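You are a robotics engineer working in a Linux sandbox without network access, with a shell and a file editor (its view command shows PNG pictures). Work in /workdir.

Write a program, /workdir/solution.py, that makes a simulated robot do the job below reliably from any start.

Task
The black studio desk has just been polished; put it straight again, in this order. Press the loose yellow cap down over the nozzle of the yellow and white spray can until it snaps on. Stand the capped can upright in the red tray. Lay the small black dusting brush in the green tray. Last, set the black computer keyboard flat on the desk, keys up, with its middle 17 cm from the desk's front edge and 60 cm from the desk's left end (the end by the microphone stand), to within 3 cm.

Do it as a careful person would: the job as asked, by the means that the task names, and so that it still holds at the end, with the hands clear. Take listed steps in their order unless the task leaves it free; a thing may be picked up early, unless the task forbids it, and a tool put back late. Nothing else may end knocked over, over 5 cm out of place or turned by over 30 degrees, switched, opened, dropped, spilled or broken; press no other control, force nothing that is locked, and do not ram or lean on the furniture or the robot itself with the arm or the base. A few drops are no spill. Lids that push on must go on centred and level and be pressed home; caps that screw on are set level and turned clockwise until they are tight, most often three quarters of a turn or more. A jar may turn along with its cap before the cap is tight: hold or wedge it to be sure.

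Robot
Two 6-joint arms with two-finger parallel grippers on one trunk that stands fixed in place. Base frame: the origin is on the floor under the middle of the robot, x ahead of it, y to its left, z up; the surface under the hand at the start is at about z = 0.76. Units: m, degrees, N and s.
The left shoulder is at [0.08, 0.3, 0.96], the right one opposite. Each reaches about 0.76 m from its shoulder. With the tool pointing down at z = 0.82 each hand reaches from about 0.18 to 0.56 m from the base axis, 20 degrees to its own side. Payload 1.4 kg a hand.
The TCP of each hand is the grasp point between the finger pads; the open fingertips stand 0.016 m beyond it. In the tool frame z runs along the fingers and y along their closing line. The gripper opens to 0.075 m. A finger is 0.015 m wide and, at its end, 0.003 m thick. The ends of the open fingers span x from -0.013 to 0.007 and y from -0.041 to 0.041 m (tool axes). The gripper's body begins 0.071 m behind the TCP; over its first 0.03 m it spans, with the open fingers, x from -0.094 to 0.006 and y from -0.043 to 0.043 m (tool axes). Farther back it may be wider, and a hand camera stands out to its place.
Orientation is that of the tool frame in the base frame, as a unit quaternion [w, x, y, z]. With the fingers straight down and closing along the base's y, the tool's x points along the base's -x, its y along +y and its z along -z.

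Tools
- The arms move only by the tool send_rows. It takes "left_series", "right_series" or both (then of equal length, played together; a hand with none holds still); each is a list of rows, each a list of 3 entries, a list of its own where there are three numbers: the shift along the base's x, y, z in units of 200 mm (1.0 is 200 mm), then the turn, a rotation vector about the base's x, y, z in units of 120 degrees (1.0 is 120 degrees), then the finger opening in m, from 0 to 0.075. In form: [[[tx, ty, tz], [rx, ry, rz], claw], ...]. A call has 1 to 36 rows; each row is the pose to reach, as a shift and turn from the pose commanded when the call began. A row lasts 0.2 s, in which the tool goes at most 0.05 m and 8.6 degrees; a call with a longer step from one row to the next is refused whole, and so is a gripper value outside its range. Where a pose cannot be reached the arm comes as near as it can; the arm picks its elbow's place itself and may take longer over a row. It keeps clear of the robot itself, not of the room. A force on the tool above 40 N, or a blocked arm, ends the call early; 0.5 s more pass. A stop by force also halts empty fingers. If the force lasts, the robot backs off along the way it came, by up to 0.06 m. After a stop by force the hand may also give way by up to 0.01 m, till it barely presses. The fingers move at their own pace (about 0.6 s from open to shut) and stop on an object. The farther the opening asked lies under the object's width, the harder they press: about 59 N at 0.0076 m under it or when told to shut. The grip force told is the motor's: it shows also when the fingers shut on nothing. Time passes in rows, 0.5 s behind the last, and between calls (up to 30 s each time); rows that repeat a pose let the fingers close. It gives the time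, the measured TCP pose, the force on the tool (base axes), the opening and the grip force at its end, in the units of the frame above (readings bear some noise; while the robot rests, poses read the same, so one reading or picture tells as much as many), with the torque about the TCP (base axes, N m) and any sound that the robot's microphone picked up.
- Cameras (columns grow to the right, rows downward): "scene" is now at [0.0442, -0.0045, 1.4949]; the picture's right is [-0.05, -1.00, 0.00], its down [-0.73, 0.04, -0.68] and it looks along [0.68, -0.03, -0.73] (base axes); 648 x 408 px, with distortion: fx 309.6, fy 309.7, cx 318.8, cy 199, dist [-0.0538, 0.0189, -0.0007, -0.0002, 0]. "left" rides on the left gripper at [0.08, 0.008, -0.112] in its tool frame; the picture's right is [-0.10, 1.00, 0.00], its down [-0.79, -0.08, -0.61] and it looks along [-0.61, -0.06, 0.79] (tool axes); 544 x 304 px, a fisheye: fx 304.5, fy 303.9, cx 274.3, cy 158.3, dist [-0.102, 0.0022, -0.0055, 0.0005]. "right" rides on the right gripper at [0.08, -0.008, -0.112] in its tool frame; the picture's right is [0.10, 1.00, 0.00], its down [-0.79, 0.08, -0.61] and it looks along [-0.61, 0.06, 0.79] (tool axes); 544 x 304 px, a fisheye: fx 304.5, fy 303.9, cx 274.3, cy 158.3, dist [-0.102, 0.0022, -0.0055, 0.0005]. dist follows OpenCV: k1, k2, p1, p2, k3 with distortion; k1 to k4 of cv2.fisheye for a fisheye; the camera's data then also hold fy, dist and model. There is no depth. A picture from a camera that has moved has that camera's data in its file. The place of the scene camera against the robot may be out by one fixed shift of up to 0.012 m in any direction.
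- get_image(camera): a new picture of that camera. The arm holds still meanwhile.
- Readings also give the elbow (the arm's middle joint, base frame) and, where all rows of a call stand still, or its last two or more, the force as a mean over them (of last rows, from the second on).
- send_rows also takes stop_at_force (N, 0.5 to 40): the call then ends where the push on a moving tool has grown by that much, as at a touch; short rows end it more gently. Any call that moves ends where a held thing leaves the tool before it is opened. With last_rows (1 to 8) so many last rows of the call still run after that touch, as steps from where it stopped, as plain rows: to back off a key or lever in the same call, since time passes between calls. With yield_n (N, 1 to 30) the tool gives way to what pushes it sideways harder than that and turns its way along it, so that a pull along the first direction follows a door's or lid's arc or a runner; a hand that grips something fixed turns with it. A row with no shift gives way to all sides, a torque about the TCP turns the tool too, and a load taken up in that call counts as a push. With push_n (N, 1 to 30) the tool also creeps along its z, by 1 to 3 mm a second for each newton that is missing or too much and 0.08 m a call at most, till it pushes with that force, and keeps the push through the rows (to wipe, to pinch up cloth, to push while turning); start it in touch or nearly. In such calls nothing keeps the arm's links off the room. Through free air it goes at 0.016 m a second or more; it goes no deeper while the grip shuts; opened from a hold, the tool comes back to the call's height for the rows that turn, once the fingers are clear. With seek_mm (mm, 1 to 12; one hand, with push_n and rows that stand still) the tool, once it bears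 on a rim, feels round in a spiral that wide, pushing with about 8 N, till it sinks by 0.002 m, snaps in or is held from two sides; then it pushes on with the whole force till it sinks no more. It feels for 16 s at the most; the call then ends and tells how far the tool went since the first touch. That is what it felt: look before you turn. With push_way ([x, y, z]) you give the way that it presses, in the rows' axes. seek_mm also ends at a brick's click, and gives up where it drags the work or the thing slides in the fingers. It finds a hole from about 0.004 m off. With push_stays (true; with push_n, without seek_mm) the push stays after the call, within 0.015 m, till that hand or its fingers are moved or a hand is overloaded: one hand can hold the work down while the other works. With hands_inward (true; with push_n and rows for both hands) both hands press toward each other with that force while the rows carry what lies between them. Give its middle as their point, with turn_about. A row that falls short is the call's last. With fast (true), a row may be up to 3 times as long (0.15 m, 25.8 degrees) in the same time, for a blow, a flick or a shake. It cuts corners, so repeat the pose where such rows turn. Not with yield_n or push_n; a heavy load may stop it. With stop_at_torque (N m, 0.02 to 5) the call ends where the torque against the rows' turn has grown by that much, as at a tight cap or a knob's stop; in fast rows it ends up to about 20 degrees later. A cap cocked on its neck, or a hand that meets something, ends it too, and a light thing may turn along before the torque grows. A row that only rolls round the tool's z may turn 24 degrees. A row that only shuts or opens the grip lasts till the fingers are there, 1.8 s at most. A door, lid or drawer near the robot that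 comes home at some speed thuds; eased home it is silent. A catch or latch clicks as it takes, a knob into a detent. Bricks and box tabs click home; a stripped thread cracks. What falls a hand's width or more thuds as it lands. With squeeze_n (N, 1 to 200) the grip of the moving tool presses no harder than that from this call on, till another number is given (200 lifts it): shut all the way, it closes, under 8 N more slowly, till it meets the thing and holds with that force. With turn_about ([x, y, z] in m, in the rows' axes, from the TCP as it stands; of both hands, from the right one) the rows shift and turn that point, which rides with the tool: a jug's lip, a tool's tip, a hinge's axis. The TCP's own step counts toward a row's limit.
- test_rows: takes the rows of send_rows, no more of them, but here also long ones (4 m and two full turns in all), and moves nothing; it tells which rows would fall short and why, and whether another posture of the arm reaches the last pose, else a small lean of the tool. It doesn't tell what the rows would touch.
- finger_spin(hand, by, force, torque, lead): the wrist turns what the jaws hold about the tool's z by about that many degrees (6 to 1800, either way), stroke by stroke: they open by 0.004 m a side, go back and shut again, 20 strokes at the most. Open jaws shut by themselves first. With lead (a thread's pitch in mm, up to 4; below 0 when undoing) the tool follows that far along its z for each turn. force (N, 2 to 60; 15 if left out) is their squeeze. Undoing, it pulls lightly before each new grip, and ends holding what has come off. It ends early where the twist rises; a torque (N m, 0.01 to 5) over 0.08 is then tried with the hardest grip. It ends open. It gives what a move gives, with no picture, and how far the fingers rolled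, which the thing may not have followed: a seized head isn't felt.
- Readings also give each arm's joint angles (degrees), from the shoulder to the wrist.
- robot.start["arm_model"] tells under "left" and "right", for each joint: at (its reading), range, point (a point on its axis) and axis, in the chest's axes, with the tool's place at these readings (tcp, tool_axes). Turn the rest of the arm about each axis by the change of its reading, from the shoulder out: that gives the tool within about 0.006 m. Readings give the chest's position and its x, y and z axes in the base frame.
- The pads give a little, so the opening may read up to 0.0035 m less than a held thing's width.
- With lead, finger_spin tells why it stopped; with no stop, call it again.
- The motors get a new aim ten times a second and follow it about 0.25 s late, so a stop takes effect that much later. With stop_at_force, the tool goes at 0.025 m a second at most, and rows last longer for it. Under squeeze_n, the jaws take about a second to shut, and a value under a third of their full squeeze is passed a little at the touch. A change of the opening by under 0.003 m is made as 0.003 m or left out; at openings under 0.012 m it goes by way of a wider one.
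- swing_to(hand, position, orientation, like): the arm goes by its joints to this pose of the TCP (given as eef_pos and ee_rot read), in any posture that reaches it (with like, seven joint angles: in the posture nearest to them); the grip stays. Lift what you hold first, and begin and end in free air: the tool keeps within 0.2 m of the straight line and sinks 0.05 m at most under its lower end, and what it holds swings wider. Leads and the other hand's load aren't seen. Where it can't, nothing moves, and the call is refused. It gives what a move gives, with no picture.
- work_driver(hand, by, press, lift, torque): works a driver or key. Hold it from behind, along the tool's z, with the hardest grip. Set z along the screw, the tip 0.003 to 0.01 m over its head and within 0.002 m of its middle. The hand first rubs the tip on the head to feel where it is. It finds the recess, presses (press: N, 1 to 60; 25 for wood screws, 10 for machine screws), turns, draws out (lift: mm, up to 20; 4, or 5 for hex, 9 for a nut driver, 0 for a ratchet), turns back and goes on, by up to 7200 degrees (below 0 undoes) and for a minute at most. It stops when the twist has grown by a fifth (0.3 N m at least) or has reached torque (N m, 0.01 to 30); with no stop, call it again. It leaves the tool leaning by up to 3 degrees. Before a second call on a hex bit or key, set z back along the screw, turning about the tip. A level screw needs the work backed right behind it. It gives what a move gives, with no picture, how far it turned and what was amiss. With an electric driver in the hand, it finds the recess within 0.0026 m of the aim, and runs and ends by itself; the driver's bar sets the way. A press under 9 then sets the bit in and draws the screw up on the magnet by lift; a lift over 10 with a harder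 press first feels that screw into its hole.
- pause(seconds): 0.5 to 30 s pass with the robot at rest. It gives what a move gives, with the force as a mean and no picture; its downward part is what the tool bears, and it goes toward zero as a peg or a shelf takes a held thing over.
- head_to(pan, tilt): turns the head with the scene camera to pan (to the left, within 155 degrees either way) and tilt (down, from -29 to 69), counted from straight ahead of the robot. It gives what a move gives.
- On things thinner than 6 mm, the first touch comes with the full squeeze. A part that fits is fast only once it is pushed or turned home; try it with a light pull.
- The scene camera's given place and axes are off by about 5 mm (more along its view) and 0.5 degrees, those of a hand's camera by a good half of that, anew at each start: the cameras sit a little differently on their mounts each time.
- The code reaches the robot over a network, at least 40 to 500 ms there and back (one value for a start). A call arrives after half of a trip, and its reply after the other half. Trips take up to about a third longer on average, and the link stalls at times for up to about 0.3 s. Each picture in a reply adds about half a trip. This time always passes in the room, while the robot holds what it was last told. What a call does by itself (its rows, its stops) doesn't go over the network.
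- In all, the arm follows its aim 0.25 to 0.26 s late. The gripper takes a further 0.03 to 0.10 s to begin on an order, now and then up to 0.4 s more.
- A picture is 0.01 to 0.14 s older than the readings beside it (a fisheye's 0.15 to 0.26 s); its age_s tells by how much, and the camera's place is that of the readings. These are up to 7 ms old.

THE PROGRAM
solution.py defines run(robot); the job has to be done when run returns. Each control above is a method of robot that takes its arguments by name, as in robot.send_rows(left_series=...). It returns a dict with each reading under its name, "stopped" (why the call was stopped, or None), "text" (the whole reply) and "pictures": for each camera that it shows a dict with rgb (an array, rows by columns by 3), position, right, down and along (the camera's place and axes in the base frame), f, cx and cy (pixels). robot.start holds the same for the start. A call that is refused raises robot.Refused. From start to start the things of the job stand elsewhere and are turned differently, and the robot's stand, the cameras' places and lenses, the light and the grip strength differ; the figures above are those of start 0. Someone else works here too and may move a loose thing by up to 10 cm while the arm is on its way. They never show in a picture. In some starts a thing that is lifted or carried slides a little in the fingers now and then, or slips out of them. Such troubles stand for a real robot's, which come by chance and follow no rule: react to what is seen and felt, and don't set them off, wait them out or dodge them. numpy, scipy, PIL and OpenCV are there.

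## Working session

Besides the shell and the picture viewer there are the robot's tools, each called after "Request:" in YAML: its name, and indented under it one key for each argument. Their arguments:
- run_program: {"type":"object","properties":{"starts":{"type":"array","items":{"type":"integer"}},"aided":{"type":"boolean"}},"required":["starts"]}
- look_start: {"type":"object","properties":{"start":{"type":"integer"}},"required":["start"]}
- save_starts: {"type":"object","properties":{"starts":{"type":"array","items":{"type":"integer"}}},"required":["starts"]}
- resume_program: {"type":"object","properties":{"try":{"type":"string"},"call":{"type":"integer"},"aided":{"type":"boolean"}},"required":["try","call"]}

Start 0 reads:
time_s: 0.0
left_eef_pos: [0.3982, 0.2972, 0.8853]
left_ee_rot: [0.003, 0.005, 1.0, -0.004]
left_ft_force: [0.2, -0.6, -0.1]
left_ft_torque: [-0.01, -0.03, -0.02]
left_grip_width: 0.0751
left_grasp_force: 0.0
left_joint angles: [0.3, 26.6, 0.0, 93.2, 59.8, 89.6, -0.2]
left_elbow: [0.198, 0.299, 1.1961]
right_eef_pos: [0.3975, -0.2994, 0.8843]
right_ee_rot: [0.001, -0.004, 1.0, -0.002]
right_ft_force: [1.0, 1.0, -0.6]
right_ft_torque: [0.02, 0.02, 0.01]
right_grip_width: 0.0751
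right_grasp_force: 0.1
right_joint angles: [0.2, 26.8, 0.0, 93.3, 59.8, 90.2, -0.3]
right_elbow: [0.1989, -0.2991, 1.1959]
chest position: [0.0, 0.0003, 0.9601]
chest axes: [[1.0, 0.0, 0.0], [0.0, 1.0, 0.0], [0.0, 0.0, 1.0]]
head pan, tilt: [-2.9, 46.9]
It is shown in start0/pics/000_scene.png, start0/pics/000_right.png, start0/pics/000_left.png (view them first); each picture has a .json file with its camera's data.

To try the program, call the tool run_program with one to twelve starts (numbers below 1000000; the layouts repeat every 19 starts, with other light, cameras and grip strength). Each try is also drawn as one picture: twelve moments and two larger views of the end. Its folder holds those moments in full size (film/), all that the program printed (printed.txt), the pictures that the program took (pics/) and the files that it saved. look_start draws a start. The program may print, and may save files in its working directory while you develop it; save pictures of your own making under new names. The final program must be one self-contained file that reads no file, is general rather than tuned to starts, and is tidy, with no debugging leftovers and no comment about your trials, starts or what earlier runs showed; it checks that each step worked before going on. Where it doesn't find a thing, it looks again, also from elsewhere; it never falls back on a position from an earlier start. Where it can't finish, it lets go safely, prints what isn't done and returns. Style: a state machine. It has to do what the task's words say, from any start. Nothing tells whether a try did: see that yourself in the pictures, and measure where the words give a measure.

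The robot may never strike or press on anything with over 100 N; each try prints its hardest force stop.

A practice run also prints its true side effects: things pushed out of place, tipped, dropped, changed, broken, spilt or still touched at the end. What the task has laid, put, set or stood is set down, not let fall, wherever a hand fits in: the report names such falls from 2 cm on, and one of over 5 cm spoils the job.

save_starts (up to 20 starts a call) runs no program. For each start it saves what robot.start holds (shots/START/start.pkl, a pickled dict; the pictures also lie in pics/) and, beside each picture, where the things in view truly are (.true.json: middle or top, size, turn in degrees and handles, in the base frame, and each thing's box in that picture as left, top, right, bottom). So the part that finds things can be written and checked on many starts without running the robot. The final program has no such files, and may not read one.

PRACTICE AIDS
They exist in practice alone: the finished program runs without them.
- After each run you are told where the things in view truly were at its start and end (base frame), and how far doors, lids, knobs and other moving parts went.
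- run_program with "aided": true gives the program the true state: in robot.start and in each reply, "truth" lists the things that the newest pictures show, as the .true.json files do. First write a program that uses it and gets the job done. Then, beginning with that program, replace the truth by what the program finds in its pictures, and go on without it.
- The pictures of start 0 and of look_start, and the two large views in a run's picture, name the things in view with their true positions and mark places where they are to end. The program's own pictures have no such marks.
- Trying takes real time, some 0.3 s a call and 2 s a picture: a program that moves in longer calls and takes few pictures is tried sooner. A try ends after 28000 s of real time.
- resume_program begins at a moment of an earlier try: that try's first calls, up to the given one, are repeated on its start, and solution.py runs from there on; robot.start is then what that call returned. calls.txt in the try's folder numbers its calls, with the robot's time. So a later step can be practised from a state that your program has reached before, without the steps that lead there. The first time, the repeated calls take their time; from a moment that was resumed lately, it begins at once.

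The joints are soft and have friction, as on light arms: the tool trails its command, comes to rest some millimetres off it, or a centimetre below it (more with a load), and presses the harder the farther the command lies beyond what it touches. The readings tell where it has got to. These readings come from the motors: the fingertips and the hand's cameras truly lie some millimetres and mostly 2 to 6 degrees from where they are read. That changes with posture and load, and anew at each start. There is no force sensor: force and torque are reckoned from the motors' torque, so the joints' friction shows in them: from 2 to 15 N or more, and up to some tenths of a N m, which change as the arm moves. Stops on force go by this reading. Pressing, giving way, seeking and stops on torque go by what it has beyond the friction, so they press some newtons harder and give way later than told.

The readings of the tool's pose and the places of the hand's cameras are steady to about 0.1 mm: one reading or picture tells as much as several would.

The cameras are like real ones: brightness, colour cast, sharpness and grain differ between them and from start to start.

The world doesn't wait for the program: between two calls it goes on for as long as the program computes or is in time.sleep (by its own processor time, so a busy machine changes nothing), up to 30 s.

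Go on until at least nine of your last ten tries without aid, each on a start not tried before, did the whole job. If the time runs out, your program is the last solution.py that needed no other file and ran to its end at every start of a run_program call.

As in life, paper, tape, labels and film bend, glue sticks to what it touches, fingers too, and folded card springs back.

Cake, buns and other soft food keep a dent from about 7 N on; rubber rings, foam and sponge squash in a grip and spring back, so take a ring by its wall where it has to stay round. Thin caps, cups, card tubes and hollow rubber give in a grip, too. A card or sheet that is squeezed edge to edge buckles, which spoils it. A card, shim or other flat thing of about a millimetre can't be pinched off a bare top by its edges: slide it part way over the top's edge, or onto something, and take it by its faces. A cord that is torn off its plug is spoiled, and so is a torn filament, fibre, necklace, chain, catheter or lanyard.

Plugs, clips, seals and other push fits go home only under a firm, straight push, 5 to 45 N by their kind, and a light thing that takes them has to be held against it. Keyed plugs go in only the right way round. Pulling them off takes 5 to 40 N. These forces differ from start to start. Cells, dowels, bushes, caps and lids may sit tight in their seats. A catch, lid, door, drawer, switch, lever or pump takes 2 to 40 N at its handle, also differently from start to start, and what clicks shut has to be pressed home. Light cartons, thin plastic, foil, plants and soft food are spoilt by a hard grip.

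```bash
cd /workdir; ls -laR . | head -50; cat start0/pics/*.json; nproc; free -g; python3 -c "import cv2, numpy, scipy; print(cv2.__version__, numpy.__version__, scipy.__version__)"; pip list 2>/dev/null
```

```text
.:
total 16
drwxr-xr-x  4 agent agent 4096 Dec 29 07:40 .
drwxr-xr-x 22 root  root  4096 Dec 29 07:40 ..
drwxr-xr-x  2 agent agent 4096 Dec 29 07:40 pics
drwxr-xr-x  3 agent agent 4096 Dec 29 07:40 start0

./pics:
total 8
drwxr-xr-x 2 agent agent 4096 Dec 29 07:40 .
drwxr-xr-x 4 agent agent 4096 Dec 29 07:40 ..

./start0:
total 12
drwxr-xr-x 3 agent agent 4096 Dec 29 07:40 .
drwxr-xr-x 4 agent agent 4096 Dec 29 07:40 ..
drwxr-xr-x 2 agent agent 4096 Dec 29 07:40 pics

./start0/pics:
total 888
drwxr-xr-x 2 agent agent   4096 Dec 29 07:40 .
drwxr-xr-x 3 agent agent   4096 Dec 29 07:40 ..
-rw-r--r-- 1 agent agent    275 Jan  1  1970 000_left.json
-rw-r--r-- 1 agent agent 259694 Jan  1  1970 000_left.png
-rw-r--r-- 1 agent agent    275 Jan  1  1970 000_right.json
-rw-r--r-- 1 agent agent 203363 Jan  1  1970 000_right.png
-rw-r--r-- 1 agent agent    280 Jan  1  1970 000_scene.json
-rw-r--r-- 1 agent agent 418319 Jan  1  1970 000_scene.png
{"position": [0.3176, 0.3064, 0.996], "right": [0.1079, 0.9941, -0.0063], "down": [0.7818, -0.0809, 0.6183], "along": [0.6142, -0.0717, -0.7859], "f": 304.5, "cx": 274.3, "cy": 158.3, "fy": 303.9, "dist": [-0.102, 0.0022, -0.0055, 0.0005], "model": "fisheye", "age_s": 0.244}{"position": [0.3175, -0.3068, 0.9949], "right": [-0.1061, 0.9944, -0.0044], "down": [0.785, 0.0865, 0.6135], "along": [0.6103, 0.0616, -0.7898], "f": 304.5, "cx": 274.3, "cy": 158.3, "fy": 303.9, "dist": [-0.102, 0.0022, -0.0055, 0.0005], "model": "fisheye", "age_s": 0.241}{"position": [0.0442, -0.0045, 1.4949], "right": [-0.0505, -0.9987, 0.0], "down": [-0.7294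, 0.0369, -0.6831], "along": [0.6822, -0.0345, -0.7303], "f": 309.6, "cx": 318.8, "cy": 199.0, "fy": 309.7, "dist": [-0.0538, 0.0189, -0.0007, -0.0002, 0], "model": "radial", "age_s": 0.051}2
               total        used        free      shared  buff/cache   available
Mem:               3           0           3           0           0           3
Swap:              0           0           0
4.12.0 2.3.5 1.16.1
```

View /workdir/start0/pics/000_scene.png

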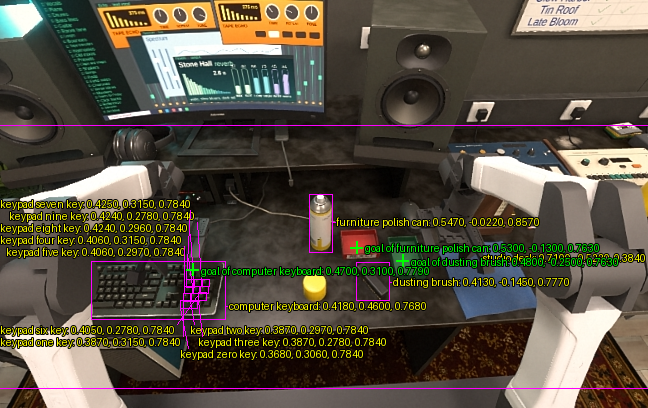

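View /workdir/start0/pics/000_right.png

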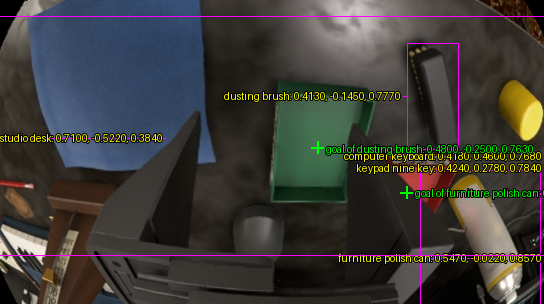

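View /workdir/start0/pics/000_left.png

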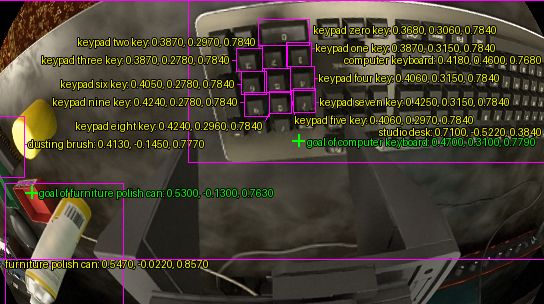

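Request:
save_starts:
  starts: [0,1,2,3,4,5,6,7,8,9,10,11,12,13,14,15,16,17,18]

```text
shots/0: start.pkl, pics/000_scene.true.json, pics/000_right.true.json, pics/000_left.true.json
shots/1: start.pkl, pics/000_scene.true.json, pics/000_right.true.json, pics/000_left.true.json
shots/2: start.pkl, pics/000_scene.true.json, pics/000_right.true.json, pics/000_left.true.json
shots/3: start.pkl, pics/000_scene.true.json, pics/000_right.true.json, pics/000_left.true.json
shots/4: start.pkl, pics/000_scene.true.json, pics/000_right.true.json, pics/000_left.true.json
shots/5: start.pkl, pics/000_scene.true.json, pics/000_right.true.json, pics/000_left.true.json
shots/6: start.pkl, pics/000_scene.true.json, pics/000_right.true.json, pics/000_left.true.json
shots/7: start.pkl, pics/000_scene.true.json, pics/000_right.true.json, pics/000_left.true.json
shots/8: start.pkl, pics/000_scene.true.json, pics/000_right.true.json, pics/000_left.true.json
shots/9: start.pkl, pics/000_scene.true.json, pics/000_right.true.json, pics/000_left.true.json
shots/10: start.pkl, pics/000_scene.true.json, pics/000_right.true.json, pics/000_left.true.json
shots/11: start.pkl, pics/000_scene.true.json, pics/000_right.true.json, pics/000_left.true.json
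shots/12: start.pkl, pics/000_scene.true.json, pics/000_right.true.json, pics/000_left.true.json
shots/13: start.pkl, pics/000_scene.true.json, pics/000_right.true.json, pics/000_left.true.json
shots/14: start.pkl, pics/000_scene.true.json, pics/000_right.true.json, pics/000_left.true.json
shots/15: start.pkl, pics/000_scene.true.json, pics/000_right.true.json, pics/000_left.true.json
shots/16: start.pkl, pics/000_scene.true.json, pics/000_right.true.json, pics/000_left.true.json
shots/17: start.pkl, pics/000_scene.true.json, pics/000_right.true.json, pics/000_left.true.json
shots/18: start.pkl, pics/000_scene.true.json, pics/000_right.true.json, pics/000_left.true.json
```

```bash
cd /workdir; ls -R shots/0; cat shots/0/pics/000_scene.true.json; echo; python3 -c "
import pickle
d=pickle.load(open('shots/0/start.pkl','rb'))
for k,v in d.items():
    if k=='pictures':
        for c,p in v.items():
            print(c,{kk:(vv if kk!='rgb' else vv.shape) for kk,vv in p.items()})
    else: print(k,repr(v))
"
```

```text
shots/0:
pics
start.pkl

shots/0/pics:
000_left.json
000_left.png
000_left.true.json
000_right.json
000_right.png
000_right.true.json
000_scene.json
000_scene.png
000_scene.true.json
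{"time_s": 0.0, "things": [{"name": "furniture polish can", "centre": [0.547, -0.022, 0.857], "size": [0.057, 0.057, 0.195], "yaw": 81.0, "tilt": 0, "foot_top_z": [0.76, 0.955], "box": [309, 194, 332, 252]}, {"name": "reject tray", "top": [0.53, -0.13, 0.763], "size": [0.092, 0.072], "yaw": -90.0}, {"name": "dusting brush", "centre": [0.413, -0.145, 0.777], "size": [0.1, 0.028, 0.034], "yaw": -149.0, "tilt": 0, "foot_top_z": [0.76, 0.794], "box": [356, 262, 389, 300]}, {"name": "tested tray", "top": [0.48, -0.25, 0.763], "size": [0.112, 0.072], "yaw": 0.0}, {"name": "computer keyboard", "centre": [0.418, 0.46, 0.768], "size": [0.442, 0.142, 0.016], "yaw": -91.0, "tilt": 0, "foot_top_z": [0.76, 0.776], "box": [91, 261, 225, 319]}, {"name": "studio desk", "centre": [0.71, -0.522, 0.384], "size": [2.855, 0.82, 0.753], "yaw": -90.0, "tilt": 0, "foot_top_z": [0.007, 0.76], "box": [-13, 125, 650, 388]}, {"name": "keypad five key", "centre": [0.406, 0.297, 0.784], "handles": [[0.406, 0.297, 0.789]], "moves": "slides", "axis": [0.0, 0.0, -1.0], "now": -0.0, "shut_open": [0.0, 0.004], "box": [192, 286, 200, 293]}, {"name": "keypad two key", "centre": [0.387, 0.297, 0.784], "handles": [[0.387, 0.297, 0.789]], "moves": "slides", "axis": [0.0, 0.0, -1.0], "now": -0.0, "shut_open": [0.0, 0.004], "box": [190, 293, 198, 301]}, {"name": "keypad six key", "centre": [0.405, 0.278, 0.784], "handles": [[0.405, 0.278, 0.789]], "moves": "slides", "axis": [0.0, 0.0, -1.0], "now": -0.0, "shut_open": [0.0, 0.004], "box": [199, 286, 208, 293]}, {"name": "keypad four key", "centre": [0.406, 0.315, 0.784], "handles": [[0.406, 0.315, 0.789]], "moves": "slides", "axis": [0.0, 0.0, -1.0], "now": -0.0, "shut_open": [0.0, 0.004], "box": [184, 286, 193, 293]}, {"name": "keypad three key", "centre": [0.387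, 0.278, 0.784], "handles": [[0.387, 0.278, 0.789]], "moves": "slides", "axis": [0.0, 0.0, -1.0], "now": -0.0, "shut_open": [0.0, 0.004], "box": [198, 292, 206, 300]}, {"name": "keypad one key", "centre": [0.387, 0.315, 0.784], "handles": [[0.387, 0.315, 0.789]], "moves": "slides", "axis": [0.0, 0.0, -1.0], "now": -0.0, "shut_open": [0.0, 0.004], "box": [183, 293, 191, 301]}, {"name": "keypad eight key", "centre": [0.424, 0.296, 0.784], "handles": [[0.424, 0.296, 0.789]], "moves": "slides", "axis": [0.0, 0.0, -1.0], "now": -0.0, "shut_open": [0.0, 0.004], "box": [193, 279, 202, 286]}, {"name": "keypad zero key", "centre": [0.368, 0.306, 0.784], "handles": [[0.368, 0.306, 0.789]], "moves": "slides", "axis": [0.0, 0.0, -1.0], "now": -0.0, "shut_open": [0.0, 0.004], "box": [180, 300, 197, 308]}, {"name": "keypad nine key", "centre": [0.424, 0.278, 0.784], "handles": [[0.424, 0.278, 0.789]], "moves": "slides", "axis": [0.0, 0.0, -1.0], "now": -0.0, "shut_open": [0.0, 0.004], "box": [201, 279, 209, 286]}, {"name": "keypad seven key", "centre": [0.425, 0.315, 0.784], "handles": [[0.425, 0.315, 0.789]], "moves": "slides", "axis": [0.0, 0.0, -1.0], "now": -0.0, "shut_open": [0.0, 0.004], "box": [186, 279, 194, 287]}]}
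stopped None
text 'time_s: 0.0\nleft_eef_pos: [0.3982, 0.2972, 0.8853]\nleft_ee_rot: [0.003, 0.005, 1.0, -0.004]\nleft_ft_force: [0.2, -0.6, -0.1]\nleft_ft_torque: [-0.01, -0.03, -0.02]\nleft_grip_width: 0.0751\nleft_grasp_force: 0.0\nleft_joint angles: [0.3, 26.6, 0.0, 93.2, 59.8, 89.6, -0.2]\nleft_elbow: [0.198, 0.299, 1.1961]\nright_eef_pos: [0.3975, -0.2994, 0.8843]\nright_ee_rot: [0.001, -0.004, 1.0, -0.002]\nright_ft_force: [1.0, 1.0, -0.6]\nright_ft_torque: [0.02, 0.02, 0.01]\nright_grip_width: 0.0751\nright_grasp_force: 0.1\nright_joint angles: [0.2, 26.8, 0.0, 93.3, 59.8, 90.2, -0.3]\nright_elbow: [0.1989, -0.2991, 1.1959]\nchest position: [0.0, 0.0003, 0.9601]\nchest axes: [[1.0, 0.0, 0.0], [0.0, 1.0, 0.0], [0.0, 0.0, 1.0]]\nhead pan, tilt: [-2.9, 46.9]'
time_s 0.0
left_eef_pos [0.3982, 0.2972, 0.8853]
left_ee_rot [0.003, 0.005, 1.0, -0.004]
left_ft_force [0.2, -0.6, -0.1]
left_ft_torque [-0.01, -0.03, -0.02]
left_grip_width 0.0751
left_grasp_force 0.0
left_joint angles [0.3, 26.6, 0.0, 93.2, 59.8, 89.6, -0.2]
left_elbow [0.198, 0.299, 1.1961]
right_eef_pos [0.3975, -0.2994, 0.8843]
right_ee_rot [0.001, -0.004, 1.0, -0.002]
right_ft_force [1.0, 1.0, -0.6]
right_ft_torque [0.02, 0.02, 0.01]
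right_grip_width 0.0751
right_grasp_force 0.1
right_joint angles [0.2, 26.8, 0.0, 93.3, 59.8, 90.2, -0.3]
right_elbow [0.1989, -0.2991, 1.1959]
chest position [0.0, 0.0003, 0.9601]
chest axes [[1.0, 0.0, 0.0], [0.0, 1.0, 0.0], [0.0, 0.0, 1.0]]
head pan, tilt [-2.9, 46.9]
scene {'position': array([ 0.0442, -0.0045,  1.4949]), 'right': array([-0.0505, -0.9987,  0.    ]), 'down': array([-0.7294,  0.0369, -0.6831]), 'along': array([ 0.6822, -0.0345, -0.7303]), 'f': 309.6, 'cx': 318.8, 'cy': 199.0, 'fy': 309.7, 'dist': array([-0.0538,  0.0189, -0.0007, -0.0002,  0.    ]), 'model': 'radial', 'age_s': 0.051, 'rgb': (408, 648, 3)}
right {'position': array([ 0.3175, -0.3068,  0.9949]), 'right': array([-0.1061,  0.9944, -0.0044]), 'down': array([0.785 , 0.0865, 0.6135]), 'along': array([ 0.6103,  0.0616, -0.7898]), 'f': 304.5, 'cx': 274.3, 'cy': 158.3, 'fy': 303.9, 'dist': array([-0.102 ,  0.0022, -0.0055,  0.0005]), 'model': 'fisheye', 'age_s': 0.241, 'rgb': (304, 544, 3)}
left {'position': array([0.3176, 0.3064, 0.996 ]), 'right': array([ 0.1079,  0.9941, -0.0063]), 'down': array([ 0.7818, -0.0809,  0.6183]), 'along': array([ 0.6142, -0.0717, -0.7859]), 'f': 304.5, 'cx': 274.3, 'cy': 158.3, 'fy': 303.9, 'dist': array([-0.102 ,  0.0022, -0.0055,  0.0005]), 'model': 'fisheye', 'age_s': 0.244, 'rgb': (304, 544, 3)}
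arm_model {'left': {'at': [0.31, 26.64, 0.0, 93.21, 59.79, 89.59, -0.24], 'range': [[-148.0, 173.0], [-88.0, 118.0], [0.0, 0.0], [2.0, 175.0], [-88.0, 88.0], [2.0, 178.0], [-118.0, 118.0]], 'point': [[0.06, 0.3, -0.0409], [0.08, 0.2999, 0.0], [0.08, 0.2999, 0.0], [0.1984, 0.2992, 0.236], [0.4407, 0.2979, 0.1661], [0.4807, 0.2977, 0.0923], [0.4414, 0.2977, 0.0568]], 'axis': [[0.0, 0.0, -1.0], [0.0054, 1.0, 0.0], [0.0, 0.0, 0.0], [0.0054, 1.0, 0.0], [0.0054, 1.0, 0.0], [1.0, -0.0054, 0.0064], [-0.0063, 0.0072, 1.0]], 'slides': [False, False, False, False, False, False, False], 'tcp': [0.3982, 0.2972, -0.0745], 'tool_axes': [[-0.9999, 0.0097, -0.0064], [0.0097, 0.9999, -0.0071], [0.0063, -0.0072, -1.0]]}, 'right': {'at': [0.23, 26.82, 0.0, 93.28, 59.82, 90.25, -0.3], 'range': [[-148.0, 173.0], [-88.0, 118.0], [0.0, 0.0], [2.0, 175.0], [-88.0, 88.0], [2.0, 178.0], [-118.0, 118.0]], 'point': [[0.06, -0.3, -0.0409], [0.08, -0.2999, 0.0], [0.08, -0.2999, 0.0], [0.1991, -0.2994, 0.2356], [0.4412, -0.2984, 0.1646], [0.4808, -0.2983, 0.0907], [0.4413, -0.2986, 0.0553]], 'axis': [[0.0, 0.0, 1.0], [-0.004, 1.0, 0.0], [0.0, 0.0, 0.0], [-0.004, 1.0, 0.0], [-0.004, 1.0, 0.0], [-1.0, -0.004, -0.0014], [0.0014, -0.0043, -1.0]], 'slides': [False, False, False, False, False, False, False], 'tcp': [0.3975, -0.2996, -0.0757], 'tool_axes': [[-1.0, -0.0093, -0.0014], [-0.0093, 0.9999, -0.0043], [0.0014, -0.0043, -1.0]]}}
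```

```bash
cd /workdir; python3 -c "
import json,pickle
for s in range(19):
    print('---',s)
    d=pickle.load(open(f'shots/{s}/start.pkl','rb'))
    print(d['head pan, tilt'],d['pictures']['scene']['position'],d['left_eef_pos'],d['right_eef_pos'],d['chest position'], d['pictures']['scene']['f'])
    seen=set()
    for c in ['scene','left','right']:
      t=json.load(open(f'shots/{s}/pics/000_{c}.true.json'))
      for th in t['things']:
        if 'keypad' in th['name'] or th['name'] in seen: continue
        seen.add(th['name'])
        print('  ',th['name'],th.get('centre',th.get('top')),th['size'],th['yaw'],th.get('tilt'),th.get('foot_top_z'))
"
python3 -c "
from PIL import Image
import numpy as np
for k in range(0,19,6):
    ims=[np.array(Image.open(f'/workdir/shots/{s}/pics/000_scene.png').convert('RGB')) for s in range(k,min(k+6,19))]
    while len(ims)<6: ims.append(ims[0]*0)
    Image.fromarray(np.vstack([np.hstack(ims[i:i+2]) for i in (0,2,4)])).save(f'/workdir/pics/m{k}.png')
"
```

```text
--- 0
[-2.9, 46.9] [ 0.0442 -0.0045  1.4949] [0.3982, 0.2972, 0.8853] [0.3975, -0.2994, 0.8843] [0.0, 0.0003, 0.9601] 309.6
   furniture polish can [0.547, -0.022, 0.857] [0.057, 0.057, 0.195] 81.0 0 [0.76, 0.955]
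   reject tray [0.53, -0.13, 0.763] [0.092, 0.072] -90.0 None None
   dusting brush [0.413, -0.145, 0.777] [0.1, 0.028, 0.034] -149.0 0 [0.76, 0.794]
   tested tray [0.48, -0.25, 0.763] [0.112, 0.072] 0.0 None None
   computer keyboard [0.418, 0.46, 0.768] [0.442, 0.142, 0.016] -91.0 0 [0.76, 0.776]
   studio desk [0.71, -0.522, 0.384] [2.855, 0.82, 0.753] -90.0 0 [0.007, 0.76]
--- 1
[15.8, 52.2] [0.0353 0.0229 1.487 ] [0.3979, 0.301, 0.886] [0.3981, -0.2998, 0.8848] [0.0, -0.0, 0.9599] 283.2
   furniture polish can [0.481, -0.136, 0.857] [0.057, 0.057, 0.195] 95.0 0 [0.76, 0.955]
   reject tray [0.53, -0.23, 0.763] [0.092, 0.072] -90.0 None None
   dusting brush [0.336, -0.289, 0.777] [0.1, 0.028, 0.034] -139.0 0 [0.76, 0.794]
   tested tray [0.48, -0.35, 0.763] [0.112, 0.072] 0.0 None None
   computer keyboard [0.429, 0.331, 0.768] [0.442, 0.142, 0.016] -91.0 0 [0.76, 0.776]
   studio desk [0.71, -0.622, 0.384] [2.855, 0.82, 0.753] -90.0 0 [0.007, 0.76]Traceback (most recent call last):
  File "<string>", line 13, in <module>
    print('  ',th['name'],th.get('centre',th.get('top')),th['size'],th['yaw'],th.get('tilt'),th.get('foot_top_z'))
                                                         ~~^^^^^^^^
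KeyError: 'size'
```

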